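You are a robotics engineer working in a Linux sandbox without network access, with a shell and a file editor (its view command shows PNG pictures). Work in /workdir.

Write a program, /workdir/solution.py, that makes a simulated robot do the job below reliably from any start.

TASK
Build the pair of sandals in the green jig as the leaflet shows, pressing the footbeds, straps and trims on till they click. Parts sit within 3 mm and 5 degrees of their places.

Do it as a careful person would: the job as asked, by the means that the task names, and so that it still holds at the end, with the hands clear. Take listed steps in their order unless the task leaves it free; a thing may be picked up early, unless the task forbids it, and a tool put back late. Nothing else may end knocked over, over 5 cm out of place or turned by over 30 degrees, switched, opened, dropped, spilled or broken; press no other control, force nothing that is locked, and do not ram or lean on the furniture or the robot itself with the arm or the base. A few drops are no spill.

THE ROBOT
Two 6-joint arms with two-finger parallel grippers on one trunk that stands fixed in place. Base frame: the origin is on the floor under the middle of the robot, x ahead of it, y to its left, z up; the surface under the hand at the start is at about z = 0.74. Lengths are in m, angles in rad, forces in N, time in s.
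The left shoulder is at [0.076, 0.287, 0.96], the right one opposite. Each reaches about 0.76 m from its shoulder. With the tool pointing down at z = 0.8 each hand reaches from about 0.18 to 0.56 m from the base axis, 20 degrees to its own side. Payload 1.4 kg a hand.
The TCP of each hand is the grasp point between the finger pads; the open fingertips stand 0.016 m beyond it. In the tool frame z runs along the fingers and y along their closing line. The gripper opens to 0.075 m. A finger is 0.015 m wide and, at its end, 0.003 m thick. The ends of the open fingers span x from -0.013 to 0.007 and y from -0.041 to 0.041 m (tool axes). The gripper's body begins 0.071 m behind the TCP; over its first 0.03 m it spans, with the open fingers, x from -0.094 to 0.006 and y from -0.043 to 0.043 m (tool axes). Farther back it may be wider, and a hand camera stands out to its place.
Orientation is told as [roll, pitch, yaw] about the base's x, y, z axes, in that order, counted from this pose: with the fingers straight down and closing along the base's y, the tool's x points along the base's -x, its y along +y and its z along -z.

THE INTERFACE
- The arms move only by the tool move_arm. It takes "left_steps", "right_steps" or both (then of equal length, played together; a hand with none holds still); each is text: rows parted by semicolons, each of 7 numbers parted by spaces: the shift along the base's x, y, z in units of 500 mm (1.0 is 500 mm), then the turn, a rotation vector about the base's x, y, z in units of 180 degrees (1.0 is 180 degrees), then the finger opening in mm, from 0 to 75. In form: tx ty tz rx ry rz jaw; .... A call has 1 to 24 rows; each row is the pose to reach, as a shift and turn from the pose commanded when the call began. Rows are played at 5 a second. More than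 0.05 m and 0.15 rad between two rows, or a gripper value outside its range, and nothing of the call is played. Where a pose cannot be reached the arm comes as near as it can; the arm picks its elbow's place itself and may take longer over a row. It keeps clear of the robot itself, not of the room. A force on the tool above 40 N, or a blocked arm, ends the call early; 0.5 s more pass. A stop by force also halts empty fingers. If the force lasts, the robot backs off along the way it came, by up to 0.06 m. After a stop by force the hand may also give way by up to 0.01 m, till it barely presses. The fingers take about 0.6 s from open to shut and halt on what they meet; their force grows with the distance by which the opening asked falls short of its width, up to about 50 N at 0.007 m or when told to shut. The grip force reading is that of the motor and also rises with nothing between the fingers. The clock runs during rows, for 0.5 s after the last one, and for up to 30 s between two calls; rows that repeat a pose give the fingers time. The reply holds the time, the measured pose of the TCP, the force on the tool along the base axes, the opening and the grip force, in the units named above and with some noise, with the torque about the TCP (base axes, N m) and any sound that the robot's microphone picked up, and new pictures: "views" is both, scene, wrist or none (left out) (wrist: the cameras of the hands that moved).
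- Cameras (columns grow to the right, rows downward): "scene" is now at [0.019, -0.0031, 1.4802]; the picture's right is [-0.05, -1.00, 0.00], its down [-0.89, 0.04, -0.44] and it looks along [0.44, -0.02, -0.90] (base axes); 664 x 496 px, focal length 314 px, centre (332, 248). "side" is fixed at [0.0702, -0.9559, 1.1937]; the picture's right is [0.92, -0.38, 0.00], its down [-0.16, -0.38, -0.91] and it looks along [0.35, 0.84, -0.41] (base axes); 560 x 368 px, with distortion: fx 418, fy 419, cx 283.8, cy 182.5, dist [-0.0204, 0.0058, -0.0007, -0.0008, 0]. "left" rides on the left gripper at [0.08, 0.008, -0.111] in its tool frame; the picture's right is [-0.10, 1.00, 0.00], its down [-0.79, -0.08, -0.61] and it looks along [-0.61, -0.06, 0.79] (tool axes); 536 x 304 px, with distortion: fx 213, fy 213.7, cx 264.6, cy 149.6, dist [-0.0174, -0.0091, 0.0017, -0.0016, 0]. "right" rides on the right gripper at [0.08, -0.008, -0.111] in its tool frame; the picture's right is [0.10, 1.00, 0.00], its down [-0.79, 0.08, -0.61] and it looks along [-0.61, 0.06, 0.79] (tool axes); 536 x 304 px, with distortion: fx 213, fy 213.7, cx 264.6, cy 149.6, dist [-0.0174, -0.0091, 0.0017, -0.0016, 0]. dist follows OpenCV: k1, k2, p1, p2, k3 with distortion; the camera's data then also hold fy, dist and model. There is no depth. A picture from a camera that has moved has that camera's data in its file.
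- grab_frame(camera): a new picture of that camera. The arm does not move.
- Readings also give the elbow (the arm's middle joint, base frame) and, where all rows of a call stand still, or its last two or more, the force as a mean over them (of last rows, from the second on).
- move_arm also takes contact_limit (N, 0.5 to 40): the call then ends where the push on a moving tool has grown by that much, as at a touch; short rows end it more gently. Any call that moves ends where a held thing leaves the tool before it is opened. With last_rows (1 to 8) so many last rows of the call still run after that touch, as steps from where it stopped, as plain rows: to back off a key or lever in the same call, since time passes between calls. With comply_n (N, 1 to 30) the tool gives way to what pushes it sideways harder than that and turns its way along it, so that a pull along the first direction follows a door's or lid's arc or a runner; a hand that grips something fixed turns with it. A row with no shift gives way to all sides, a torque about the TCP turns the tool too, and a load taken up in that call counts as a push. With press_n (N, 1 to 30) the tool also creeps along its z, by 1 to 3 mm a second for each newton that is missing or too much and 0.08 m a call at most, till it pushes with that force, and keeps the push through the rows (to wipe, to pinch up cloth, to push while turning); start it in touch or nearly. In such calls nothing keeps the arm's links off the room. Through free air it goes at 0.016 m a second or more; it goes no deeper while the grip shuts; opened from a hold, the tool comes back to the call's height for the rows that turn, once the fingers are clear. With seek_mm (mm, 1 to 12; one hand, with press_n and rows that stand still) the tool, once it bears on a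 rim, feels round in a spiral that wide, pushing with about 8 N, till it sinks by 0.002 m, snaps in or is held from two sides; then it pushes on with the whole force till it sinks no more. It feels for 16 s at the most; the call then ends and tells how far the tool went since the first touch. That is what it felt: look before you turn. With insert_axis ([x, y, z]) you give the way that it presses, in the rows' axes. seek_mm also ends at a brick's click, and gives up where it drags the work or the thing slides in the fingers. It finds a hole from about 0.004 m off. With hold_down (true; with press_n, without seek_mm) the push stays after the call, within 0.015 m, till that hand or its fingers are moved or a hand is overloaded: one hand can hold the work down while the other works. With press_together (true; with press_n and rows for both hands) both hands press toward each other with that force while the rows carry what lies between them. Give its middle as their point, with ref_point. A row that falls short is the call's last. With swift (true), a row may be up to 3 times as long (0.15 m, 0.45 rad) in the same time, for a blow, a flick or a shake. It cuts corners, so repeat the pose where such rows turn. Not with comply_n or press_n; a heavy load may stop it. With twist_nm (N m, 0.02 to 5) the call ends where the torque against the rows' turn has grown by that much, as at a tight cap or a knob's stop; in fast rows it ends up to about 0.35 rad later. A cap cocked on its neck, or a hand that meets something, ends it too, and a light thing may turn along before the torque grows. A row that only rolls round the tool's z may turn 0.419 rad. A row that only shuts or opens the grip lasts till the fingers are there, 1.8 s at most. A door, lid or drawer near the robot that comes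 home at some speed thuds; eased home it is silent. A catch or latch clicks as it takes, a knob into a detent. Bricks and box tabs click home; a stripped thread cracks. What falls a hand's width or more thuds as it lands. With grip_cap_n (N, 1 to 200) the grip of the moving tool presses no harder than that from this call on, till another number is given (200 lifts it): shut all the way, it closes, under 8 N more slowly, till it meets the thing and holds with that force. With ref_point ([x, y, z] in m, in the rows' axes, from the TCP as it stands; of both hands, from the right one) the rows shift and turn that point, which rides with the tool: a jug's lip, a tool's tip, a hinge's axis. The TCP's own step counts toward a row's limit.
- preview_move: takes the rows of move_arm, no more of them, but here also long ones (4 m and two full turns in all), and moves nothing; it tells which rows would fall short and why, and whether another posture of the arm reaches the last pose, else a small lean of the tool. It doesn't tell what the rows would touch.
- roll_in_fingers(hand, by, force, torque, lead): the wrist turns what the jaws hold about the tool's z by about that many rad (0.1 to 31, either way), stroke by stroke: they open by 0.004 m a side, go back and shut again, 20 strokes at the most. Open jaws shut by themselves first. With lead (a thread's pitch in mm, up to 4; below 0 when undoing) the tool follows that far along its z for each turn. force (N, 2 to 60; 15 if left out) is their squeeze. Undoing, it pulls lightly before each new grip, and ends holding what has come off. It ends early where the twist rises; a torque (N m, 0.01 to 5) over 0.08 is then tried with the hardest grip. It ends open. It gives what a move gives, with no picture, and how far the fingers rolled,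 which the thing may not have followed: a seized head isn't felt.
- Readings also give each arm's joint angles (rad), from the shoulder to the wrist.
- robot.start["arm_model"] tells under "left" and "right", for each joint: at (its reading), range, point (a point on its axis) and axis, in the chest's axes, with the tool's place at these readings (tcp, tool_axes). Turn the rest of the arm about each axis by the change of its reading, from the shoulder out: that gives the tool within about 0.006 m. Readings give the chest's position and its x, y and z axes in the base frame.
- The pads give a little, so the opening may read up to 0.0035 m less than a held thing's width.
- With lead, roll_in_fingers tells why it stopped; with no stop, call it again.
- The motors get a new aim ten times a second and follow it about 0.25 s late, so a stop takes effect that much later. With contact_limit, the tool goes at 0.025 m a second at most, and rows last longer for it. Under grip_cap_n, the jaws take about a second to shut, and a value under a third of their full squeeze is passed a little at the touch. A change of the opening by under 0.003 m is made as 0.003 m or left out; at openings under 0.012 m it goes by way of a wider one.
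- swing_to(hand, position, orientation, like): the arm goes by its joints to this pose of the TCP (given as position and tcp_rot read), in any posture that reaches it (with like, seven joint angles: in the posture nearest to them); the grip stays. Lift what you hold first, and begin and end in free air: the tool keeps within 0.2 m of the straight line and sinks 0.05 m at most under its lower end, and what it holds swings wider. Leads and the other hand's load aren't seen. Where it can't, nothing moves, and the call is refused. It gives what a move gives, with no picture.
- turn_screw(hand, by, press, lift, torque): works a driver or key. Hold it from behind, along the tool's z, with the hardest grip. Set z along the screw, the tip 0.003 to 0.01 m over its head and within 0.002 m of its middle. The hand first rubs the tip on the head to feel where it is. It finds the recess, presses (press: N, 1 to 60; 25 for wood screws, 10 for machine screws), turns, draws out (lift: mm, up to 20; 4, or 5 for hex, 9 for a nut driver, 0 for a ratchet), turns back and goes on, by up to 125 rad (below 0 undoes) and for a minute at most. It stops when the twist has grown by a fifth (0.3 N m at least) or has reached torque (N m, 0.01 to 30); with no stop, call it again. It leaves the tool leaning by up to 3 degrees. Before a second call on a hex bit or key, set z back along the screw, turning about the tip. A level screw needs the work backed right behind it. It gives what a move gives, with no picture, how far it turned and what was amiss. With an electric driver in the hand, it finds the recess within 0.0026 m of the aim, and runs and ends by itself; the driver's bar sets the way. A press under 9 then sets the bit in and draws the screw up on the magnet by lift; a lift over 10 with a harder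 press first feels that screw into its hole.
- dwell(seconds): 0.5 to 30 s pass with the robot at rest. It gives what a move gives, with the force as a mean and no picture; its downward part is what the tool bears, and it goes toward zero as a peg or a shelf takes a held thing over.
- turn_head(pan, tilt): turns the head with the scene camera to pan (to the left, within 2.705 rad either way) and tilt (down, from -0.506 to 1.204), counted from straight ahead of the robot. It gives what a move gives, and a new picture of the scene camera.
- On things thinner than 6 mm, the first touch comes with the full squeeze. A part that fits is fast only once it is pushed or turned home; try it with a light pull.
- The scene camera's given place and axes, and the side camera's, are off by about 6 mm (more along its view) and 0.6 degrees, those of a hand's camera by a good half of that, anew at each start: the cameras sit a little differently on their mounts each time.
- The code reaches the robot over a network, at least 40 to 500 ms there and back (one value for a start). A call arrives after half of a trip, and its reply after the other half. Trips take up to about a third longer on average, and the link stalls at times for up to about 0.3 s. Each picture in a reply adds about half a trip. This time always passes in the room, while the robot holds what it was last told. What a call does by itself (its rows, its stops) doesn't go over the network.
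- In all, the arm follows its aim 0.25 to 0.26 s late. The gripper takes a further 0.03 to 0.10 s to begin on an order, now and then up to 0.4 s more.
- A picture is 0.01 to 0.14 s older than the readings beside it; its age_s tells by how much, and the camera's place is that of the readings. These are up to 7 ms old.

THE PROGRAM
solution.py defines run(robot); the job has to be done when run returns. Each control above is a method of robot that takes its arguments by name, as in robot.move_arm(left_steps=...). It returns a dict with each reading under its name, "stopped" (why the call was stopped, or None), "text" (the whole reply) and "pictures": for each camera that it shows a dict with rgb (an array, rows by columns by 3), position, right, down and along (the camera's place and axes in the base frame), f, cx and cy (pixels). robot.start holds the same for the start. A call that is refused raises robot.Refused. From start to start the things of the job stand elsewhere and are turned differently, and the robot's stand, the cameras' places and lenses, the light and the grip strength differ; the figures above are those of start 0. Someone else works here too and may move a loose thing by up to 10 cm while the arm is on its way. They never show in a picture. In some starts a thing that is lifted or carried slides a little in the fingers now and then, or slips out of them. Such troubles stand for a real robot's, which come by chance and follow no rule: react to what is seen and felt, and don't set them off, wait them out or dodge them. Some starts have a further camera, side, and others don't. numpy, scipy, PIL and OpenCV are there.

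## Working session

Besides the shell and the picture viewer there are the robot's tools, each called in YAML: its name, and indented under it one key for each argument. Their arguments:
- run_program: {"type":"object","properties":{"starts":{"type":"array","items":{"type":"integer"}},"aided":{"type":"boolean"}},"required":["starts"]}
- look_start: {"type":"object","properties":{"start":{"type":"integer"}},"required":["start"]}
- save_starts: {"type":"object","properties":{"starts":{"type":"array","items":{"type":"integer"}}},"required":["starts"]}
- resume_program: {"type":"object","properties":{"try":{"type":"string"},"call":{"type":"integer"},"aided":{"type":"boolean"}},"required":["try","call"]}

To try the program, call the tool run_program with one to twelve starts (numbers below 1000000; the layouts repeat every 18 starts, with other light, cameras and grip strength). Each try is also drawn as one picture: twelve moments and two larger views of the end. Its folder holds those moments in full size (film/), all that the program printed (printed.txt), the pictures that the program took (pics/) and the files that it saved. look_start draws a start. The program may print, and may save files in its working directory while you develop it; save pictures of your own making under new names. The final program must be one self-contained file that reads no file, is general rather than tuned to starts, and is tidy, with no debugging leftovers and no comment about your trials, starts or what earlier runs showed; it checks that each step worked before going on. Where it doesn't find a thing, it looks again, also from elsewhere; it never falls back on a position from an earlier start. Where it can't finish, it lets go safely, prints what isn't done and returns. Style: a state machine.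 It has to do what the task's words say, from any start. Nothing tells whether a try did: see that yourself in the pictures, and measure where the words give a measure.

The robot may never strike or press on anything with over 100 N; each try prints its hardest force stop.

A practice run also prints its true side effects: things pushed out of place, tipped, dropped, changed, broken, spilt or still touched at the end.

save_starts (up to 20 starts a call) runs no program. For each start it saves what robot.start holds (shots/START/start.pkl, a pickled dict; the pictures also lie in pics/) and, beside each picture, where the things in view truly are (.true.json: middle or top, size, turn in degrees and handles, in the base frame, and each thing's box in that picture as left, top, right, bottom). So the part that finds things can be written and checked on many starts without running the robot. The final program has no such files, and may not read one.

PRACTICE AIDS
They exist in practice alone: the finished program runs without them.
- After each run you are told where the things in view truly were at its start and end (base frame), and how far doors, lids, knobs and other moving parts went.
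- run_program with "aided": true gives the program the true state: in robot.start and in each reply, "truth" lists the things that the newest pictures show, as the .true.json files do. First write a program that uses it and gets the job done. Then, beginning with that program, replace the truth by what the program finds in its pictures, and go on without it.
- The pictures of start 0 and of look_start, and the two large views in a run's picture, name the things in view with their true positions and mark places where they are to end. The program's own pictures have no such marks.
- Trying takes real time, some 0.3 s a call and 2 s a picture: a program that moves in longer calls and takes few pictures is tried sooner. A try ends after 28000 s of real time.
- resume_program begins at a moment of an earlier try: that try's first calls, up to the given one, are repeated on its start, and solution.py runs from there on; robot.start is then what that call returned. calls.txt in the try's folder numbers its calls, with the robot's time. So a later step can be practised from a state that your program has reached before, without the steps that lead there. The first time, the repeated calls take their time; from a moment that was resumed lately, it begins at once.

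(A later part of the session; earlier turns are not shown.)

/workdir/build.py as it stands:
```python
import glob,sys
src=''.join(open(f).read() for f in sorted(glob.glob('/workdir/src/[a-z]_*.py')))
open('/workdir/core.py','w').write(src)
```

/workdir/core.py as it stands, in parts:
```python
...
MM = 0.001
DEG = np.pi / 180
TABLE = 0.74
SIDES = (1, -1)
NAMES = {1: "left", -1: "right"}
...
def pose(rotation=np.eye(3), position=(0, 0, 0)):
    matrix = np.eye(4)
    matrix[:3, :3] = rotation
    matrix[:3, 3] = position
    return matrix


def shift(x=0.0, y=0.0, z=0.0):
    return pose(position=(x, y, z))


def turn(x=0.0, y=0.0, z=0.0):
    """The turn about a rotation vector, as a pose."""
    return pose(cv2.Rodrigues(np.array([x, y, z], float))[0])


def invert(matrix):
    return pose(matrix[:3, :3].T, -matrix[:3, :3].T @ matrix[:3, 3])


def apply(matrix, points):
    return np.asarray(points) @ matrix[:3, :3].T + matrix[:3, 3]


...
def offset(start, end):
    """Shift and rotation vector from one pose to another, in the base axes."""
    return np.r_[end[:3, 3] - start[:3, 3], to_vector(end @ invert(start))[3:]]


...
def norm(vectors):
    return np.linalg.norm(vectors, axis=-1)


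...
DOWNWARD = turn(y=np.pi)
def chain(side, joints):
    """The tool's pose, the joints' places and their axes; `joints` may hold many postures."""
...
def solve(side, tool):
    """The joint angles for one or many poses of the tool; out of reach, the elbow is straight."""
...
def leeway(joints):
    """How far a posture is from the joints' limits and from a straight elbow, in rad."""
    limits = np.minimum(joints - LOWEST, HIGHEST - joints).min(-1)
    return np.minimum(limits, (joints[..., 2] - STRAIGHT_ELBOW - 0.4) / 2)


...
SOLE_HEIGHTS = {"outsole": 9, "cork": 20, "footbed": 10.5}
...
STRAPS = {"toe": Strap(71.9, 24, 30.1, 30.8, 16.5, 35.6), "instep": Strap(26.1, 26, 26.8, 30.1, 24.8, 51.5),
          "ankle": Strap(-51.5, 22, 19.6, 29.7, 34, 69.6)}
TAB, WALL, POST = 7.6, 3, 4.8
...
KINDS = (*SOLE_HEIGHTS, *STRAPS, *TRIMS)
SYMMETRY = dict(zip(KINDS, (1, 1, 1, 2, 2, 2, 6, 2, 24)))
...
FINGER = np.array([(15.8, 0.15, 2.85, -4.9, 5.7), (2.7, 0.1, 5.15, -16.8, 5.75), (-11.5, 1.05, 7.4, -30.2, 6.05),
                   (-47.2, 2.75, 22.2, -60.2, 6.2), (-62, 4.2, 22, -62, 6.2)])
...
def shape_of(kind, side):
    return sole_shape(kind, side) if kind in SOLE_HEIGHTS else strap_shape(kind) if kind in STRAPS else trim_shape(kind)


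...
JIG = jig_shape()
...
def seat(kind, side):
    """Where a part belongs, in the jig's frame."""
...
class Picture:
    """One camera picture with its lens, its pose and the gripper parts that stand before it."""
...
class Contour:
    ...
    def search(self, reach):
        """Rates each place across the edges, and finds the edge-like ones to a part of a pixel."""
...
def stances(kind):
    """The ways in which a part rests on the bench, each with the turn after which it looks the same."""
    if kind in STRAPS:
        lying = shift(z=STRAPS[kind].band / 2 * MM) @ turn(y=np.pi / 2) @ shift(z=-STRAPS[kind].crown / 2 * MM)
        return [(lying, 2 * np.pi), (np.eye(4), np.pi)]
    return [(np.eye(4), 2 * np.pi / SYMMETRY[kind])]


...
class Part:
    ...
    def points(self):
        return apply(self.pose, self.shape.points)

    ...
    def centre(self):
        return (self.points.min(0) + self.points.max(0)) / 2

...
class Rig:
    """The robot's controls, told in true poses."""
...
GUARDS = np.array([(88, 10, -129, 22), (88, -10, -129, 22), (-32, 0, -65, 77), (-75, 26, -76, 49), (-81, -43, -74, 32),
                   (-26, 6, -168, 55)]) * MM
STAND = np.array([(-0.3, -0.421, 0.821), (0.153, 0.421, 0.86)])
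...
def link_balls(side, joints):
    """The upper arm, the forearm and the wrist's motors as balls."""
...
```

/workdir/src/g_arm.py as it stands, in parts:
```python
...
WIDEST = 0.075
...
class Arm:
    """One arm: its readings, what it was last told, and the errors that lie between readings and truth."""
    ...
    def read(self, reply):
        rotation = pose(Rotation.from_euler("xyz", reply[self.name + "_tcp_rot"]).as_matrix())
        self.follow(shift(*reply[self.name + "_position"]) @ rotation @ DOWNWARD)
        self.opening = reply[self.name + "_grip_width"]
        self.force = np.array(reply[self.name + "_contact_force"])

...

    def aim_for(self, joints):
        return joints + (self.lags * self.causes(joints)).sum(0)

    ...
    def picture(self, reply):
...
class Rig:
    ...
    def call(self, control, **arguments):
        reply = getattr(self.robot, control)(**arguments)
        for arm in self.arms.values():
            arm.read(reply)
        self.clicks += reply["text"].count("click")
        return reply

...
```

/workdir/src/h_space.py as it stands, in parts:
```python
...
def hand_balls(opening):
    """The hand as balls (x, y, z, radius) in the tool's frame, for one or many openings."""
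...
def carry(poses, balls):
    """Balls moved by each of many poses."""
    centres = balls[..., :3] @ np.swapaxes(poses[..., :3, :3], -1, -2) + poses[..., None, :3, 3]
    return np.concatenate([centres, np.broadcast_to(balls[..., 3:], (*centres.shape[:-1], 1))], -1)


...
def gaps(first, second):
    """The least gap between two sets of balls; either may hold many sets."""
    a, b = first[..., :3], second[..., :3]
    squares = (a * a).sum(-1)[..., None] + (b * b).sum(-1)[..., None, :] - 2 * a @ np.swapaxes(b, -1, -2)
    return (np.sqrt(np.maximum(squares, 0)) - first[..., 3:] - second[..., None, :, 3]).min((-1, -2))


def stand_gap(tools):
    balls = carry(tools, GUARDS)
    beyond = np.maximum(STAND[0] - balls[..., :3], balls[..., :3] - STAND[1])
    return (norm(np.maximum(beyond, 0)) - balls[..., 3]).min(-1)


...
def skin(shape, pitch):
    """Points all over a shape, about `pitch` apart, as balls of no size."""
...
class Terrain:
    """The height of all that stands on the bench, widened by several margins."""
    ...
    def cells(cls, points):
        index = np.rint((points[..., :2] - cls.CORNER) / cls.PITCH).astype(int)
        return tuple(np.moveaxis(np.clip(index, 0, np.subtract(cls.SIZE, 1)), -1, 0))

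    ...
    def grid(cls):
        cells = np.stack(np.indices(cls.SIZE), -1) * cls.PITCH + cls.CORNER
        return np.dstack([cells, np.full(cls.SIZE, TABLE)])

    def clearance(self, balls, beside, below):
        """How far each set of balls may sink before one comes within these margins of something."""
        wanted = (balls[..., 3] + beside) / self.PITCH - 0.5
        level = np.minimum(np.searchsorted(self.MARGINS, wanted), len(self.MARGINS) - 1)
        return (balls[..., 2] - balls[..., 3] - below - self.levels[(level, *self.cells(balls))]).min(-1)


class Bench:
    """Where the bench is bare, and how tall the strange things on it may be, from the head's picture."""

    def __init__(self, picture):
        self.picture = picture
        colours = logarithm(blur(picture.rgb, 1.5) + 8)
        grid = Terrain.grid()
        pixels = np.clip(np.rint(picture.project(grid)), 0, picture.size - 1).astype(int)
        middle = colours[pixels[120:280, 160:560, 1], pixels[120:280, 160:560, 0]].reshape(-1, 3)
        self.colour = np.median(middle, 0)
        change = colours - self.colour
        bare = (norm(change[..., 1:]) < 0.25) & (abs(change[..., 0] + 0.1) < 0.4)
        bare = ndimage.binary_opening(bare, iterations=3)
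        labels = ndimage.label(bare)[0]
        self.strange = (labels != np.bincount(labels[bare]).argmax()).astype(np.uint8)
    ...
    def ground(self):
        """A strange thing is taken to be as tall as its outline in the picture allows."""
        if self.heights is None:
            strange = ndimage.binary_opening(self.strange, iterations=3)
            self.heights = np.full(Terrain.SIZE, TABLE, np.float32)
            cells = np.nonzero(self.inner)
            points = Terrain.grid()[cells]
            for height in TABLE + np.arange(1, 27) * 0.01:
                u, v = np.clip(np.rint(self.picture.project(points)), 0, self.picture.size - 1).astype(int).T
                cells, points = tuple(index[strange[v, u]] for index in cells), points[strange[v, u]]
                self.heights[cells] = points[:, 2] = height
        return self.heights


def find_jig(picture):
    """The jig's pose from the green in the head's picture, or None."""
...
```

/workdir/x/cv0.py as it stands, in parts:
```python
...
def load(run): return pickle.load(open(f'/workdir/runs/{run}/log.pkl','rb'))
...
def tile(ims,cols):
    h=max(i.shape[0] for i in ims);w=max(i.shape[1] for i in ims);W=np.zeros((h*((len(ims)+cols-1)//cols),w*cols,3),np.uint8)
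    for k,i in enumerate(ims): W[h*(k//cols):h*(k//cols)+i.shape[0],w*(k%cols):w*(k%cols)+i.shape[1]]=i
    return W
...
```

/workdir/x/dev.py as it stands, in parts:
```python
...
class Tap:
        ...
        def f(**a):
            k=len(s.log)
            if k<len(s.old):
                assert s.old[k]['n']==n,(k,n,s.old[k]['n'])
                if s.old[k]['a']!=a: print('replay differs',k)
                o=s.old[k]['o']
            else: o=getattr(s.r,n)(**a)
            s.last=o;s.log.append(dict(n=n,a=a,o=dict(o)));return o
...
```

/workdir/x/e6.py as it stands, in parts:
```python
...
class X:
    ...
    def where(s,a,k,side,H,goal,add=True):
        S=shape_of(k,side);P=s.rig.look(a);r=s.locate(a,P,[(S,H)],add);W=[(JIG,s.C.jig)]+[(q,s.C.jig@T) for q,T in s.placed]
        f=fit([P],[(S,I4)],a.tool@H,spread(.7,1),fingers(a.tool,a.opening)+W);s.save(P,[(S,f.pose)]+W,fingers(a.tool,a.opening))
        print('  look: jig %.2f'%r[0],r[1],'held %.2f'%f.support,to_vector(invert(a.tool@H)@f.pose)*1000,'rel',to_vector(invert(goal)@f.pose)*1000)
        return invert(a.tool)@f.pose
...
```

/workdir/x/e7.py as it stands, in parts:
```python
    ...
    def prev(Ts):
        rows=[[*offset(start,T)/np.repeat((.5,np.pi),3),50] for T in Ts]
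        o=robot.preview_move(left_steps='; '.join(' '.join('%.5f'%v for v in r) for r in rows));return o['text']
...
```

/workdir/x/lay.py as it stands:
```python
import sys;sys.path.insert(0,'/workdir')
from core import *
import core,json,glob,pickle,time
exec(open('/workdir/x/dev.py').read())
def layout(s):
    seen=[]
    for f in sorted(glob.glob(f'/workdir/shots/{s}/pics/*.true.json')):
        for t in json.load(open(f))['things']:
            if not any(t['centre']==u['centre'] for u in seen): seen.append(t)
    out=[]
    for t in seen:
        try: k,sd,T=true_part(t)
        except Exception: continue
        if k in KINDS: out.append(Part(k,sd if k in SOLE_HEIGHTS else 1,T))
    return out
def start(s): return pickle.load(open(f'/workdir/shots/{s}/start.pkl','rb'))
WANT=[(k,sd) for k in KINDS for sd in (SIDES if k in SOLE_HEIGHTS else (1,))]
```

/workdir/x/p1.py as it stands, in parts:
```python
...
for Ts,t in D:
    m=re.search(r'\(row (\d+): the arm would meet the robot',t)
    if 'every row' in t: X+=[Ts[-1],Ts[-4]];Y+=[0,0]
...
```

View /workdir/v/a.png

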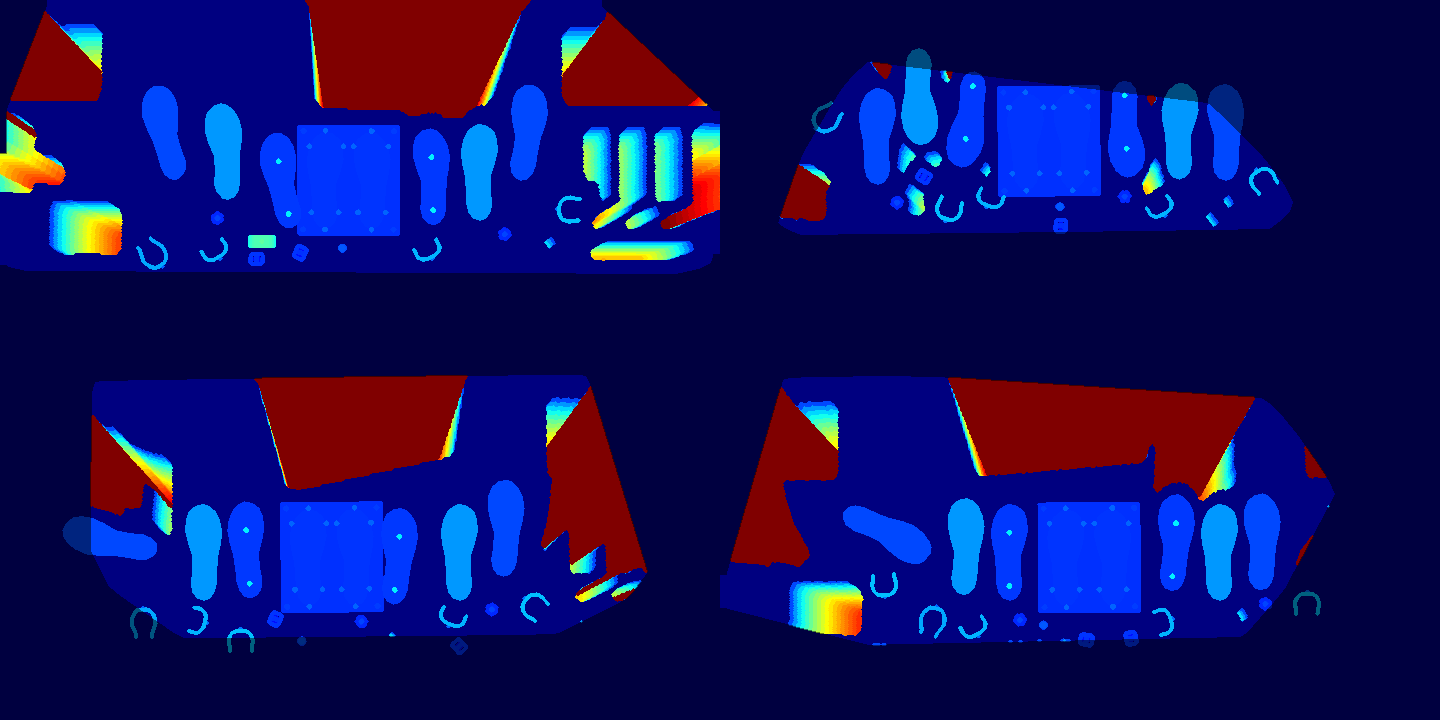

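```bash
cd /workdir && python3 - <<'EOF'
s=open('src/h_space.py').read()
s=s.replace('''                self.heights[cells] = points[:, 2] = height
        return self.heights''','''                self.heights[cells] = points[:, 2] = height
            slope = (Terrain.grid()[..., 0] / np.tan(self.LEAN)).astype(np.float32)
            self.heights = np.minimum.accumulate(self.heights - slope) + slope
        return self.heights''')
s=s.replace('''from the head's picture."""

    def __init__(self, picture):
        self.picture = picture''','''from the head's picture."""

    LEAN = 15 * DEG

    def __init__(self, picture):
        self.picture = picture''')
s=s.replace('"""A strange thing is taken to be as tall as its outline in the picture allows."""','"""A strange thing is taken to be as tall as its outline allows, and to lean back like a leaflet."""')
open('src/h_space.py','w').write(s)
EOF
cat > src/i_plan.py <<'EOF'


# ---------------------------------------------------------------- grasps and routes

class Grasp(NamedTuple):
    """A tool pose in a part's frame, and what speaks against it in general and for fitting the part."""
    tool: np.ndarray
    width: float
    opening: float
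    cost: float = 0.0
    fitting_cost: float = 0.0


def from_above(x, y, tip_height, yaw, tilt):
    """A tool pose with the pads over a point (mm) and the fingertips' lowest edge at a height."""
    tool = turn(z=yaw) @ turn(y=-tilt) @ DOWNWARD @ shift(z=-12.5 * MM)
    lowest = apply(tool, [(x * MM, 0, FINGER[0, 0] * MM) for x in FINGER[0, 3:]])[:, 2].min()
    return shift(x * MM, y * MM, tip_height * MM - lowest) @ tool


def sole_grasps(kind, side):
    tip_height = {"outsole": 0.5, "cork": 6, "footbed": 1}[kind]
    for (x, y, yaw, cost), end, tilt, opening in itertools.product(
            ((-24, 4, 3, 0), (-63, 1.8, 4, 1.5)), (0, 180), (-22, -10, 0, 10, 20, 29, 37, 44), (75, 66)):
        tool = from_above(x, side * y, tip_height, (side * yaw + end) * DEG, tilt * DEG)
        yield Grasp(tool, 56 * MM, opening * MM, cost + (75 - opening) / 9)


def strap_grasps(kind):
    _, band, _, wide, shoulder, crown = STRAPS[kind]
    for tilt in np.arange(-135, 136, 9):
        tool = shift(z=max(shoulder, 19) * MM) @ turn(y=-tilt * DEG) @ DOWNWARD @ shift(2 * MM, 0, -9 * MM)
        yield Grasp(tool, (2 * wide + WALL) * MM, WIDEST, 0, 0 if -30 < tilt < 50 else np.inf)
    for angle, end, tilt in itertools.product(np.radians([45, 90, 135]), (0, np.pi), (-15, 0, 15, 30, 42)):
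        y = np.cos(angle) * (wide - 7.6) + np.sign(np.round(np.cos(angle), 3)) * 7.6
        z = shoulder + np.sin(angle) * (crown - shoulder)
        normal = np.arctan2(np.sin(angle) * (wide - 7.6), np.cos(angle) * (crown - shoulder))
        tool = turn(y=-np.pi / 2) @ from_above(z, y, band / 2 - 8, normal + end, tilt * DEG)
        yield Grasp(tool, WALL * MM, 17 * MM, 0.6 * abs(np.cos(angle)), np.inf)


def trim_grasps(kind):
    sides = {"flower": [(30, 26)], "buckle": [(0, 33.6), (90, 28.6)], "dome": [(0, 15.6)]}[kind]
    for (yaw, width), tilt in itertools.product(sides, (-22, -10, 0, 10, 20, 29, 37, 44)):
        yield Grasp(from_above(0, 0, 1.2, yaw * DEG, tilt * DEG), width * MM, (width + 16) * MM)


def symmetries(kind):
    return np.array([turn(z=angle) for angle in np.arange(SYMMETRY[kind]) * 2 * np.pi / SYMMETRY[kind]])


@functools.cache
def grasps_of(kind, side):
    grasps = sole_grasps(kind, side) if kind in SOLE_HEIGHTS else strap_grasps(kind) if kind in STRAPS else trim_grasps(kind)
    body = skin(shape_of(kind, side), 2.5 * MM)
    return [grasp._replace(tool=symmetry @ grasp.tool) for grasp in grasps
            if gaps(carry(grasp.tool, hand_balls(grasp.opening)), body) > 1.5 * MM for symmetry in symmetries(kind)]


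def ramp(value, good, bad):
    """0 up to a good value, 1 at a bad one, and without bound beyond it."""
    share = np.maximum((value - good) / (bad - good), 0)
    return np.where(share > 1, np.inf, share ** 2)


class Space:
    """Rates hand poses by how well an arm reaches them and how freely the hand stands there."""

    HOVER = 0.05
    DEPTHS = FINGER[0, 0] * MM - hand_balls(0)[:, 2]

    def __init__(self, terrain, taboos=()):
        self.terrain, self.taboos = terrain, taboos

    def posture_cost(self, arm, tools):
        joints = arm.rough_joints(tools)
        return joints, 2 * ramp(leeway(joints), 0.15, 0.02)

    def cost(self, arm, tools, openings, steepest=50 * DEG, lift=0.0):
        shape = tools.shape[:-2]
        tools, openings = tools.reshape(-1, 4, 4), np.broadcast_to(openings, shape).ravel()
        costs = 1.5 * ramp(np.arccos(np.clip(-tools[:, 2, 2], -1, 1)), 0, steepest)
        for raised in (0, self.HOVER):
            open_ = np.isfinite(costs)
            lifted = shift(z=raised) @ tools[open_]
            costs[open_] += self.posture_cost(arm, lifted)[1] / (1 + 20 * raised)
            costs[open_] += ramp(stand_gap(lifted), 0.025, 0.007)
        open_ = np.flatnonzero(np.isfinite(costs))
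        for chosen in np.array_split(open_, len(open_) // 5000 + 1):
            balls = carry(tools[chosen], hand_balls(openings[chosen]))
            tight = self.terrain.clearance(balls, 2 * MM + 0.05 * self.DEPTHS, 0.05 * self.DEPTHS - 1 * MM + lift)
            loose = self.terrain.clearance(balls, 6 * MM + 0.12 * self.DEPTHS, 0.12 * self.DEPTHS - 2 * MM + lift)
            costs[chosen] += np.where(tight < 0, np.inf, np.clip(-loose / (6 * MM), 0, 1.5))
        for side, tool in self.taboos:
            near = (norm(tools[:, :3, 3] - tool[:3, 3]) < 0.015) & (norm((tools - tool)[:, :3, :3]).max(1) < 0.12)
            costs += 2.0 * near * (side == arm.side)
        return costs.reshape(shape)


class Step(NamedTuple):
    """What to do next with a held part: fit it, rest it on the bench, or pass it to the other hand's grasp."""
    action: str
    pose: np.ndarray
    grasp: Grasp = None


class Planner:
    """The cheapest way of a part to its place, by value iteration over holds, rests and handovers."""

    REST, PASS = 6.0, 7.0

    def __init__(self, arms, space, bench, jig, part, goal, held=None):
        self.arms, self.space, self.bench, self.jig, self.part = arms, space, bench, jig, part
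        self.grasps = [*grasps_of(part.kind, part.side), *filter(None, [held])]
        self.tools, self.widths, self.openings, self.costs, fitting_costs = map(np.array, zip(*self.grasps))
        self.costs[len(grasps_of(part.kind, part.side)):] = np.inf
        self.goals = goal @ symmetries(part.kind)
        self.fits = {side: self.fitting(arm) + fitting_costs for side, arm in arms.items()}
        self.values = {side: fits.min(0) for side, fits in self.fits.items()}
        self.choices = {side: [self.fits[side]] for side in SIDES}

    def fitting(self, arm):
        """Also counts how far the soft wrist would give under the push."""
        tools = self.goals[:, None] @ self.tools
        costs = self.space.cost(arm, tools, np.minimum(self.widths + 0.012, WIDEST), 55 * DEG)
        _, places, axes = chain(arm.side, arm.rough_joints(tools))
        levers = norm(np.cross(axes[..., 3:, :], tools[..., None, :3, 3] - places[..., 3:, :])[..., 2])
        return costs + (levers / (0.2 if self.part.kind in ("outsole", "cork") else 0.09)) ** 2

    def taking(self, side, placement):
        return self.space.cost(self.arms[side], placement @ self.tools, self.openings) + self.costs

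    def best_pick(self, placement):
        """The cost of the whole way from where the part lies, with the first hand and grasp."""
        takings = {side: self.taking(side, placement) for side in SIDES}
        if min((takings[side] + self.values[side]).min() for side in SIDES) > self.REST:
            self.add_detours()
        totals = np.array([takings[side] + self.values[side] for side in SIDES])
        hand, grasp = np.unravel_index(totals.argmin(), totals.shape)
        return totals.min(), SIDES[hand], self.grasps[grasp]

    def next_step(self, side):
        """For the grasp that is held; None where there is no way."""
        if self.values[side][-1] > self.REST:
            self.add_detours()
        options = [choice[:, -1] for choice in self.choices[side]]
        action = np.argmin([option.min(initial=np.inf) for option in options])
        if not np.isfinite(options[action]).any():
            return None
        place = options[action].argmin()
        if action < 2:
            return Step(("fit", "rest")[action], (self.goals, self.spots)[action][place] if action else self.goals[place])
        taker = (self.in_air[-side][place] + self.costs + self.values[-side] + self.pairs[-1]).argmin()
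        return Step("pass", self.air[place], self.grasps[taker])

    def add_detours(self):
        if len(self.choices[1]) > 1:
            return
        self.spots, self.air = self.free_spots(), self.meeting_poses()
        resting = {side: self.space.cost(arm, self.spots[:, None] @ self.tools, self.openings)
                   for side, arm in self.arms.items()}
        self.in_air = {side: self.space.cost(arm, self.air[:, None] @ self.tools, self.openings, 100 * DEG, 0.02)
                       for side, arm in self.arms.items()}
        self.pairs = self.pair_costs()
        crowding = 1.5 * (self.space.terrain.clearance(self.footprints(self.spots), 0.02, -3 * MM) < 0)
        for _ in range(3):
            onward = np.min([(resting[side] + self.costs + self.values[side]).min(1) for side in SIDES], 0) + crowding
            for side in SIDES:
                taking = self.in_air[-side] + self.costs + self.values[-side]
                passed = np.full(taking.shape, np.inf)
                for taker in np.flatnonzero(np.isfinite(taking).any(0)):
                    rows = np.isfinite(taking[:, taker])
                    passed[rows] = np.minimum(passed[rows], taking[rows, taker, None] + self.pairs[:, taker])
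                self.choices[side] = [self.fits[side], self.REST + resting[side] + onward[:, None],
                                      self.PASS + self.in_air[side] + passed]
            self.values = {side: np.vstack(self.choices[side]).min(0) for side in SIDES}

    def footprints(self, placements):
        return carry(placements, skin(self.part.shape, 14 * MM))

    def free_spots(self, count=700):
        """Poses in which the part may be set down on the bare bench."""
        random = np.random.default_rng(0)
        ways = np.array([stance for stance, _ in stances(self.part.kind)])
        spots = np.tile(np.eye(4), (12000, 1, 1))
        spots[:, :3, :3] = Rotation.from_euler("z", random.uniform(0, 2 * np.pi, len(spots))).as_matrix()
        spots[:, :3, 3] = random.uniform((0.2, -0.55, TABLE), (0.62, 0.55, TABLE), (len(spots), 3))
        spots = spots @ ways[random.integers(len(ways), size=len(spots))]
        balls = self.footprints(spots)
        free = (self.space.terrain.clearance(balls, 9 * MM, -3 * MM) > 0) & self.bench.inner[Terrain.cells(balls)].all(1)
        return spots[free][:count]

    def meeting_poses(self, count=2500):
        """Poses in the air at which the part may change hands."""
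        if self.part.kind not in (*STRAPS, "cork", "footbed"):
            return np.zeros((0, 4, 4))
        random = np.random.default_rng(0)
        poses = np.tile(np.eye(4), (count, 1, 1))
        poses[:, :3, :3] = Rotation.random(count, rng=random).as_matrix()
        poses[:, :3, 3] = random.uniform((0.28, -0.15, 0.84), (0.48, 0.15, 0.96), (count, 3))
        return poses[self.space.terrain.clearance(self.footprints(poses), 0.02, 0.03) > 0]

    def pair_costs(self):
        """For each giving grasp (rows) and taking grasp, by the gap between the two hands."""
        costs = np.full((len(self.tools),) * 2, np.inf)
        if len(self.air):
            takers = carry(self.tools, hand_balls(self.openings))
            for row, giver in enumerate(carry(self.tools, hand_balls(self.openings))):
                costs[row] = 3 * ramp(gaps(giver, takers), 0.014, 0.005)
        return costs
EOF
python3 - <<'EOF'
s=open('/workdir/src/g_arm.py').read()
s=s.replace('''    def aim_for(self, joints):''','''    def rough_joints(self, tools):
        """The same for many poses, without the errors that depend on load."""
        return solve(self.side, invert(self.base) @ tools) - self.errors[0]

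    def aim_for(self, joints):''').replace('count("click")','count("snap")')
open('/workdir/src/g_arm.py','w').write(s)
EOF
python3 build.py; cat > x/q1.py <<'EOF'
from lay import *
import sys
class FakeBench: pass
def world(s):
    st=start(s);P=Picture(st['pictures']['scene']);J=find_jig(P);B=FakeBench()
    G=Terrain.grid();x,y=G[...,0]-J[0,3],G[...,1]-J[1,3]
    B.ground=(TABLE+np.where(abs(y)<.21,np.clip((x-.17)/np.tan(15*DEG),0,.26),0)).astype(np.float32)
    B.inner=((x>-.22)&(abs(y)<.58)&(x<.35)&(G[...,0]>.225)).astype(np.uint8)
    arms={sd:Arm(sd,st) for sd in SIDES}
    return J,B,arms,layout(s)
tilt=lambda T:np.degrees(np.arccos(-T[2,2]))
def plan_all(s,hook=None):
    J,B,arms,parts=world(s);placed=[(JIG,J)];out=[]
    for kind in KINDS:
        free=[1,-1]
        for p in sorted([p for p in parts if p.kind==kind],key=lambda p:-abs(p.centre[1])):
            side=p.side if kind in SOLE_HEIGHTS else (1 if p.centre[1]>J[1,3] else -1) if len(free)==2 else free[0]
            free.remove(side);parts.remove(p);goal=J@seat(kind,side)
            sp=Space(Terrain(B.ground,placed+[(q.shape,q.pose) for q in parts]));t=time.time()
            pl=Planner(arms,sp,B,J,p,goal);T=p.pose;txt='';total=None
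            for hop in range(4):
                c,h,g=pl.best_pick(T);total=total or c
                if not np.isfinite(c): txt+='FAIL';break
                txt+='%s%d'%('LR'[h<0],tilt(T@g.tool))
                while True:
                    st=pl.next_step(h,g);txt+=' %s%d'%(st.action[0],tilt(st.pose@g.tool))
                    if st.action!='pass': break
                    if hook: hook(s,p,h,g,st)
                    h,g=-h,st.grasp;txt+='/%d'%tilt(st.pose@g.tool)
                if st.action=='fit': break
                T=st.pose;txt+=' '
            out.append('%s:%s(%.0f)'%(kind[:2],txt,total));placed.append((p.shape,goal))
        for side in free: placed.append((shape_of(kind,side),J@seat(kind,side)))
    return J,out
if __name__=='__main__':
    for s in map(int,sys.argv[1:]):
        t=time.time();J,out=plan_all(s);print(s,(J[:2,3]*1000).round(),'%.0fs'%(time.time()-t),' | '.join(out),flush=True)
EOF
python3 - <<'EOF'
s=open('/workdir/src/i_plan.py').read()
s=s.replace('''    def next_step(self, side):
        """For the grasp that is held; None where there is no way."""
        if self.values[side][-1] > self.REST:
            self.add_detours()
        options = [choice[:, -1] for choice in self.choices[side]]''','''    def next_step(self, side, grasp):
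        """What to do with the part in this hand and grasp; None where there is no way."""
        index = [known is grasp for known in self.grasps].index(True)
        if self.values[side][index] > self.REST:
            self.add_detours()
        options = [choice[:, index] for choice in self.choices[side]]''')
s=s.replace('''        if action < 2:
            return Step(("fit", "rest")[action], (self.goals, self.spots)[action][place] if action else self.goals[place])
''','''        if action < 2:
            return Step("rest", self.spots[place]) if action else Step("fit", self.goals[place])
''').replace("self.pairs[-1]","self.pairs[index]")
open('/workdir/src/i_plan.py','w').write(s)
EOF
python3 build.py; cd x; export OMP_NUM_THREADS=1 OPENBLAS_NUM_THREADS=1; python3 -c "
from lay import *
print([(k,len(grasps_of(k,1))) for k in KINDS])"; python3 q1.py 3 0
```

```text
[('outsole', 64), ('cork', 63), ('footbed', 64), ('toe', 82), ('instep', 82), ('ankle', 82), ('flower', 48), ('buckle', 32), ('dome', 192)]
3 [448.  27.] 9s ou:L21 r21 L0 f0(10) | ou:R0 f0(0) | co:L10 f10(0) | co:R19 f19(1) | fo:L19 f19(1) | fo:R10 f10(0) | to:L0 p72/63 f45(11) | to:L14 p52/55 f18(9) | in:R0 p55/62 f27(9) | in:L8 f8(0) | an:L14 p52/55 f18(8) | fl:R19 f19(1) | fl:L19 f19(1) | bu:L10 f10(0) | bu:R19 f19(1) | do:L10 f10(0)
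0 [450. -37.] 8s ou:FAIL(inf) | ou:L0 f0(0) | co:R10 f10(0) | co:L29 f29(1) | fo:L0 f0(0) | fo:R29 f29(2) | to:L0 p56/61 f27(9) | to:L0 p38/36 f18(8) | in:R0 p67/60 f36(10) | in:R0 p44/63 f18(8) | an:L8 r8 L14 p36/45 f8(14) | fl:R19 f19(1) | fl:L19 f19(2) | bu:FAIL(inf) | bu:L10 f10(4) | do:R10 f10(1)
```

```bash
cd /workdir/x && export OMP_NUM_THREADS=1 OPENBLAS_NUM_THREADS=1; cat > q2.py <<'EOF'
from q1 import *
J,B,arms,parts=world(3);sp=Space(Terrain(B.ground,[(JIG,J)]));rng=np.random.default_rng(0);out=[]
for kind in ('toe','instep','ankle','cork'):
    pl=Planner(arms,sp,B,J,Part(kind,1,I4),J@seat(kind,1));pl.add_detours()
    fitok=np.array([np.isfinite(g.fitting_cost) for g in pl.grasps])
    for side in SIDES:
        a=np.argwhere((pl.in_air[side]<3)); n=0
        for i,g in a[rng.permutation(len(a))]:
            if fitok[g] and kind!='cork': continue
            c=pl.in_air[-side][i]+pl.pairs[g]+np.where(fitok,0,np.inf);t=rng.permutation(np.flatnonzero(c<5))
            if len(t):
                t=t[0];T={side:pl.air[i]@pl.tools[g],-side:pl.air[i]@pl.tools[t]}
                out.append((kind,side,T,{side:pl.widths[g],-side:pl.openings[t]}));n+=1
                if n>=(35 if kind!='cork' else 15): break
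        print(kind,side,n)
pickle.dump(out,open('/workdir/v/hand.pkl','wb'))
EOF
python3 q2.py; cat > e8.py <<'EOF'
def run(robot):
    rig=Rig(robot);out=[]
    start={s:chain(s,a.aim)[0] for s,a in rig.arms.items()}
    for kind,side,T,W in pickle.load(open('/workdir/v/hand.pkl','rb')):
        ds=[.12,.09,.07,.05,.04,.03,.02,.01,0,-.01,-.02]
        rows={side:[T[side]@shift(z=-.06)]+[T[side]]*len(ds),-side:[T[-side]@shift(z=-.12)]+[T[-side]@shift(z=-d) for d in ds]}
        txt={NAMES[s]+'_steps':'; '.join(' '.join('%.5f'%v for v in [*offset(start[s],t)/np.repeat((.5,np.pi),3),W[s]*1000]) for t in rows[s]) for s in SIDES}
        try: o=robot.preview_move(**txt)['text']
        except robot.Refused as e: o='REF '+str(e)
        out.append((kind,side,rows,W,o))
    pickle.dump(out,open('prev.pkl','wb'))
EOF
cd ..; cat core.py x/dev.py x/e8.py > solution.py
```

```text
Traceback (most recent call last):
  File "/workdir/x/q2.py", line 4, in <module>
    pl=Planner(arms,sp,B,J,Part(kind,1,I4),J@seat(kind,1));pl.add_detours()
                                       ^^
NameError: name 'I4' is not defined
```

run_program:
  starts: [3]
  aided: true

```text
start 3: the program crashed; ended at 0 s after 0 calls; force stops 0; side effects: none; picture: runs/020_start3/film.png
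truly, at the start (base frame, m): left outsole middle [0.447, 0.193, 0.757], turned -79.0 degrees; left cork platform middle [0.468, -0.3, 0.75], turned -90.0 degrees; right outsole middle [0.457, -0.181, 0.757], turned -88.0 degrees; right cork platform middle [0.52, 0.337, 0.75], turned -86.0 degrees; left footbed middle [0.567, 0.485, 0.745], turned -76.0 degrees; toe strap middle [0.269, 0.359, 0.752], turned -57.0 degrees; leather flower middle [0.353, 0.355, 0.745], turned 125.0 degrees; instep strap middle [0.295, 0.244, 0.769], turned -90.0 degrees; dress buckle middle [0.251, 0.257, 0.744], turned 88.0 degrees; ankle strap middle [0.262, 0.515, 0.751], turned -52.0 degrees; dome stud middle [0.278, 0.043, 0.746], turned -61.0 degrees; right footbed middle [0.567, -0.418, 0.745], turned -97.0 degrees; toe strap middle [0.269, -0.173, 0.752], turned -64.0 degrees; leather flower middle [0.313, -0.363, 0.745], turned 131.0 degrees; instep strap middle [0.375, -0.522, 0.753], turned 178.0 degrees; dress buckle middle [0.267, 0.148, 0.744], turned -23.0 degrees
truly, at the end (base frame, m): left outsole middle [0.447, 0.193, 0.757], turned -79.0 degrees; left cork platform middle [0.468, -0.3, 0.75], turned -90.0 degrees; right outsole middle [0.457, -0.181, 0.757], turned -88.0 degrees; right cork platform middle [0.52, 0.337, 0.75], turned -86.0 degrees; left footbed middle [0.567, 0.485, 0.745], turned -76.0 degrees; toe strap middle [0.269, 0.359, 0.752], turned -57.0 degrees; leather flower middle [0.353, 0.355, 0.745], turned 125.0 degrees; instep strap middle [0.295, 0.244, 0.769], turned -90.0 degrees; dress buckle middle [0.251, 0.257, 0.744], turned 88.0 degrees; ankle strap middle [0.262, 0.515, 0.751], turned -52.0 degrees; dome stud middle [0.278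, 0.043, 0.746], turned -61.0 degrees; right footbed middle [0.567, -0.418, 0.745], turned -97.0 degrees; toe strap middle [0.269, -0.173, 0.752], turned -64.0 degrees; leather flower middle [0.313, -0.363, 0.745], turned 131.0 degrees; instep strap middle [0.375, -0.522, 0.753], turned 178.0 degrees; dress buckle middle [0.267, 0.148, 0.744], turned -23.0 degrees
Traceback (most recent call last):
  File "solution.py", line 1446, in run
    for kind,side,T,W in pickle.load(open('/workdir/v/hand.pkl','rb')):
                                     ~~~~^^^^^^^^^^^^^^^^^^^^^^^^^^^^
FileNotFoundError: [Errno 2] No such file or directory: '/workdir/v/hand.pkl'
```

```bash
cd /workdir/x && export OMP_NUM_THREADS=1 OPENBLAS_NUM_THREADS=1; echo "I4=np.eye(4)" >> dev.py; python3 q2.py; ls -la ../v/hand.pkl
```

```text
toe 1 35
toe -1 35
instep 1 35
instep -1 35
ankle 1 35
ankle -1 35
cork 1 0
cork -1 0
-rw-r--r-- 1 agent agent 82158 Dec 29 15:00 ../v/hand.pkl
```

run_program:
  starts: [3]
  aided: true

```text
start 3: the program ran to its end; ended at 53 s after 210 calls; force stops 0; side effects: none; picture: runs/021_start3/film.png
truly, at the start (base frame, m): left outsole middle [0.447, 0.193, 0.757], turned -79.0 degrees; left cork platform middle [0.468, -0.3, 0.75], turned -90.0 degrees; right outsole middle [0.457, -0.181, 0.757], turned -88.0 degrees; right cork platform middle [0.52, 0.337, 0.75], turned -86.0 degrees; left footbed middle [0.567, 0.485, 0.745], turned -76.0 degrees; toe strap middle [0.269, 0.359, 0.752], turned -57.0 degrees; leather flower middle [0.353, 0.355, 0.745], turned 125.0 degrees; instep strap middle [0.295, 0.244, 0.769], turned -90.0 degrees; dress buckle middle [0.251, 0.257, 0.744], turned 88.0 degrees; ankle strap middle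 [0.262, 0.515, 0.751], turned -52.0 degrees; dome stud middle [0.278, 0.043, 0.746], turned -61.0 degrees; right footbed middle [0.567, -0.418, 0.745], turned -97.0 degrees; toe strap middle [0.269, -0.173, 0.752], turned -64.0 degrees; leather flower middle [0.313, -0.363, 0.745], turned 131.0 degrees; instep strap middle [0.375, -0.522, 0.753], turned 178.0 degrees; dress buckle middle [0.267, 0.148, 0.744], turned -23.0 degrees
truly, at the end (base frame, m): left outsole middle [0.447, 0.193, 0.757], turned -79.0 degrees; left cork platform middle [0.468, -0.3, 0.75], turned -90.0 degrees; right outsole middle [0.457, -0.181, 0.757], turned -88.0 degrees; right cork platform middle [0.52, 0.337, 0.75], turned -86.0 degrees; left footbed middle [0.567, 0.485, 0.745], turned -76.0 degrees; toe strap middle [0.269, 0.359, 0.752], turned -57.0 degrees; leather flower middle [0.353, 0.355, 0.745], turned 125.0 degrees; instep strap middle [0.295, 0.244, 0.769], turned -90.0 degrees; dress buckle middle [0.251, 0.257, 0.744], turned 88.0 degrees; ankle strap middle [0.262, 0.515, 0.751], turned -52.0 degrees; dome stud middle [0.278, 0.043, 0.746], turned -61.0 degrees; right footbed middle [0.567, -0.418, 0.745], turned -97.0 degrees; toe strap middle [0.269, -0.173, 0.752], turned -64.0 degrees; leather flower middle [0.313, -0.363, 0.745], turned 131.0 degrees; instep strap middle [0.375, -0.522, 0.753], turned 178.0 degrees; dress buckle middle [0.267, 0.148, 0.744], turned -23.0 degrees
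```

```bash
cd /workdir/x && cat > q3.py <<'EOF'
from lay import *
import re,collections
D=pickle.load(open('/workdir/runs/021_start3/prev.pkl','rb'))
print(collections.Counter(re.sub(r'[-\d.]+','',t[-1])[:230] for t in D).most_common(8))
print([t[-1] for t in D if 'other' in t[-1]][:3])
print(collections.Counter((t[0],(re.search(r'\(row (\d+)',t[-1]) or [0,0])[1]) for t in D))
EOF
python3 q3.py
```

```text
[('every row is in reach', 97), ('right hand would fall short: row ,  (row : joint  at its end ( is at the shoulder); short by  m and  rad; another posture of the arm reaches the last pose)', 12), ('right hand would fall short: row , ,  (row : joint  at its end ( is at the shoulder); short by  m and  rad; another posture of the arm reaches the last pose)', 10), ('left hand would fall short: row ,  (row : joint  at its end ( is at the shoulder); short by  m and  rad; another posture of the arm reaches the last pose)', 8), ('left hand would fall short: row , ,  (row : joint  at its end ( is at the shoulder); short by  m and  rad; another posture of the arm reaches the last pose)', 8), ('left hand would fall short: row , , ,  (row : joint  at its end ( is at the shoulder); short by  m and  rad; another posture of the arm reaches the last pose)', 8), ('left hand would fall short: row , , , , , , , , , , ,  (row : joint  at its end ( is at the shoulder); short by  m and  rad; another posture of the arm reaches the last pose)', 7), ('right hand would fall short: row , , ,  (row : joint  at its end ( is at the shoulder); short by  m and  rad; another posture of the arm reaches the last pose)', 7)]
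['right hand would fall short: row 1, 2 (row 1: joint 4 at its end (1 is at the shoulder); short by 0.021 m and 0.105 rad; another posture of the arm reaches the last pose)', 'right hand would fall short: row 1, 2, 3, 4, 5, 6 (row 1: joint 4 at its end (1 is at the shoulder); short by 0.02 m and 0.244 rad; another posture of the arm reaches the last pose)', 'right hand would fall short: row 1, 2 (row 1: joint 4 at its end (1 is at the shoulder); short by 0.027 m and 0.122 rad; another posture of the arm reaches the last pose)']
Counter({('ankle', '1'): 44, ('instep', 0): 42, ('toe', '1'): 39, ('toe', 0): 30, ('instep', '1'): 27, ('ankle', 0): 25, ('toe', '3'): 1, ('instep', '2'): 1, ('ankle', '5'): 1})
```

```bash
cd /workdir/x && cat >> q3.py <<'EOF'
print([t[-1] for t in D if 'meet' in t[-1]][:6], sum('meet' in t[-1] for t in D))
for t in D:
    if re.search(r'\(row [235]',t[-1]): print(t[-1],[(s,leeway(solve(s,np.array(t[2][s]))).round(2).tolist()) for s in SIDES])
print(sum(min(leeway(solve(s,np.array(t[2][s]))).min() for s in SIDES)>0 for t in D))
EOF
python3 q3.py | tail -5 | cut -c1-1500
```

```text
['left hand would fall short: row 1 (row 1: the arm would meet the other arm; short by 0.16 m and 1.03 rad; another posture of the arm reaches the last pose)\nright hand would fall short: row 1, 2, 3, 4 (row 1: joint 4 at its end (1 is at the shoulder); short by 0.064 m and 0.175 rad; another posture of the arm reaches the last pose)', "right hand would fall short: row 1, 2, 3, 4, 5, 6, 7, 8, 9, 10, 11, 12 (row 1: the arm would meet the robot's body; short by 0.056 m and 0.349 rad; another posture of the arm reaches the last pose)", 'left hand would fall short: row 1 (row 1: the arm would meet the other arm; short by 0.052 m and 1.065 rad; another posture of the arm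 reaches the last pose)\nright hand would fall short: row 1, 2 (row 1: joint 4 at its end (1 is at the shoulder); short by 0.182 m and 1.99 rad; another posture of the arm reaches the last pose)', "left hand would fall short: row 1, 2, 3, 4, 5, 6 (row 1: joint 6 at its end (1 is at the shoulder); short by 0.012 m and 0.436 rad; another posture of the arm reaches the last pose)\nright hand would fall short: row 1, 2, 3, 4, 5, 6, 7, 8, 9, 10, 11, 12 (row 1: the arm would meet the robot's body; short by 0.052 m and 0.367 rad; another posture of the arm reaches the last pose)", "left hand would fall short: row 1, 2, 3, 4, 5, 6, 7, 8, 9, 10, 11, 12 (row 1: the arm would meet the robot's body; short by 0.029 m and 0.209 rad; another posture of the arm reaches the last pose)", 'left hand would fall short: row 1, 2, 3, 4, 
left hand would fall short: row 3, 4, 11, 12 (row 3: joint 5 at its end (1 is at the shoulder); short by 0.028 m and 0.0 rad; another posture of the arm reaches the last pose) [(1, [0.0, 0.0, 0.06, 0.12, 0.17, 0.2, 0.23, 0.24, 0.23, 0.22, 0.21, 0.2]), (-1, [0.23, 0.29, 0.29, 0.29, 0.29, 0.29, 0.29, 0.29, 0.29, 0.29, 0.29, 0.29])]
right hand would fall short: row 2, 3, 4, 5, 6, 7 (row 2: joint 5 at its end (1 is at the shoulder); short by 0.057 m and 0.0 rad; another posture of the arm reaches the last pose) [(1, [0.09, 0.09, 0.13, 0.16, 0.17, 0.18, 0.18, 0.19, 0.19, 0.19, 0.2, 0.2]), (-1, [0.01, 0.12, 0.12, 0.12, 0.12, 0.12, 0.12, 0.12, 0.12, 0.12, 0.12, 0.12])]
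right hand would fall short: row 5, 6, 7, 8, 9, 10, 11, 12 (row 5: the arm would meet the robot's body; short by 0.021 m and 0.0 rad; another posture of the arm reaches the last pose) [(1, [0.19, 0.22, 0.22, 0.22, 0.22, 0.22, 0.22, 0.22, 0.22, 0.22, 0.22, 0.22]), (-1, [0.32, 0.32, 0.31, 0.32, 0.34, 0.35, 0.37, 0.38, 0.4, 0.41, 0.43, 0.45])]
103
```

```bash
cd /workdir/x && cat > q4.py <<'EOF'
from lay import *
import re
np.set_printoptions(precision=2)
D=pickle.load(open('/workdir/runs/021_start3/prev.pkl','rb'))
ok=[];
for kind,side,rows,W,txt in D:
    for s in SIDES:
        line=[l for l in txt.split('\n') if l.startswith(NAMES[s])]
        bad=[int(v) for v in re.search(r'row ([\d, ]+) \(',line[0])[1].split(',')] if line else []
        T=np.array(rows[s]);q=solve(s,T);B=np.concatenate([carry(T,GUARDS),link_balls(s,q)[:,5:]],1)
        col=(norm(B[...,:2])-B[...,3]);lk=link_balls(s,q)[:,5:];st=(norm(np.maximum(np.maximum(STAND[0]-lk[...,:3],lk[...,:3]-STAND[1]),0))-lk[...,3]).min(1)
        for r in range(12):
            if r+1 not in bad: ok.append((stand_gap(T)[r],col[r].min(),st[r],leeway(q[r]),abs(q[r,4])))
        if line and 'body' in line[0]:
            r=bad[-1]-1 if bad[0]==1 else bad[0]-1;print(s,bad[0],bad[-1],'stand %.3f col %.3f(%d) link %.3f lee %.2f'%(stand_gap(T)[r],col[r].min(),col[r].argmin(),st[r],leeway(q[r])),q[r])
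print(np.percentile(ok,[0,1,5,99,100],axis=0).round(3))
EOF
python3 q4.py
```

```text
-1 1 12 stand 0.070 col 0.141(6) link 0.069 lee 0.49 [ 1.12  0.93  0.11 -0.97 -1.04 -0.31]
-1 1 12 stand 0.020 col 0.103(7) link 0.031 lee 0.05 [ 1.27  0.73  0.58 -1.49 -0.93  0.07]
1 1 12 stand 0.015 col 0.136(9) link 0.038 lee 0.29 [-1.13  0.58  0.91 -1.25  0.78  0.53]
1 1 12 stand 0.005 col 0.089(9) link 0.040 lee 0.48 [-1.31  0.62  0.76 -1.06  0.97  0.87]
-1 1 12 stand 0.074 col 0.163(6) link 0.039 lee 0.09 [ 1.04  1.01  0.36 -1.39 -0.54 -1.97]
-1 1 1 stand 0.090 col 0.241(2) link 0.230 lee 0.47 [-0.01 -0.77  1.01  0.61  0.96 -0.2 ]
-1 5 12 stand -0.022 col 0.098(5) link 0.080 lee 0.34 [ 1.24  0.33  0.68  0.18 -1.2   0.41]
-1 1 1 stand 0.048 col 0.212(2) link 0.144 lee 0.15 [-0.   -1.27  1.33  0.33  0.96  0.19]
1 1 12 stand 0.029 col 0.132(8) link 0.069 lee 0.58 [-1.15  0.49  0.81 -0.96  0.78  0.08]
[[-0.02  0.01  0.02 -0.32  0.01]
 [ 0.02  0.06  0.06 -0.    0.02]
 [ 0.04  0.11  0.08  0.06  0.06]
 [ 0.28  0.38  0.32  0.78  1.47]
 [ 0.32  0.47  0.34  0.8   1.53]]
```

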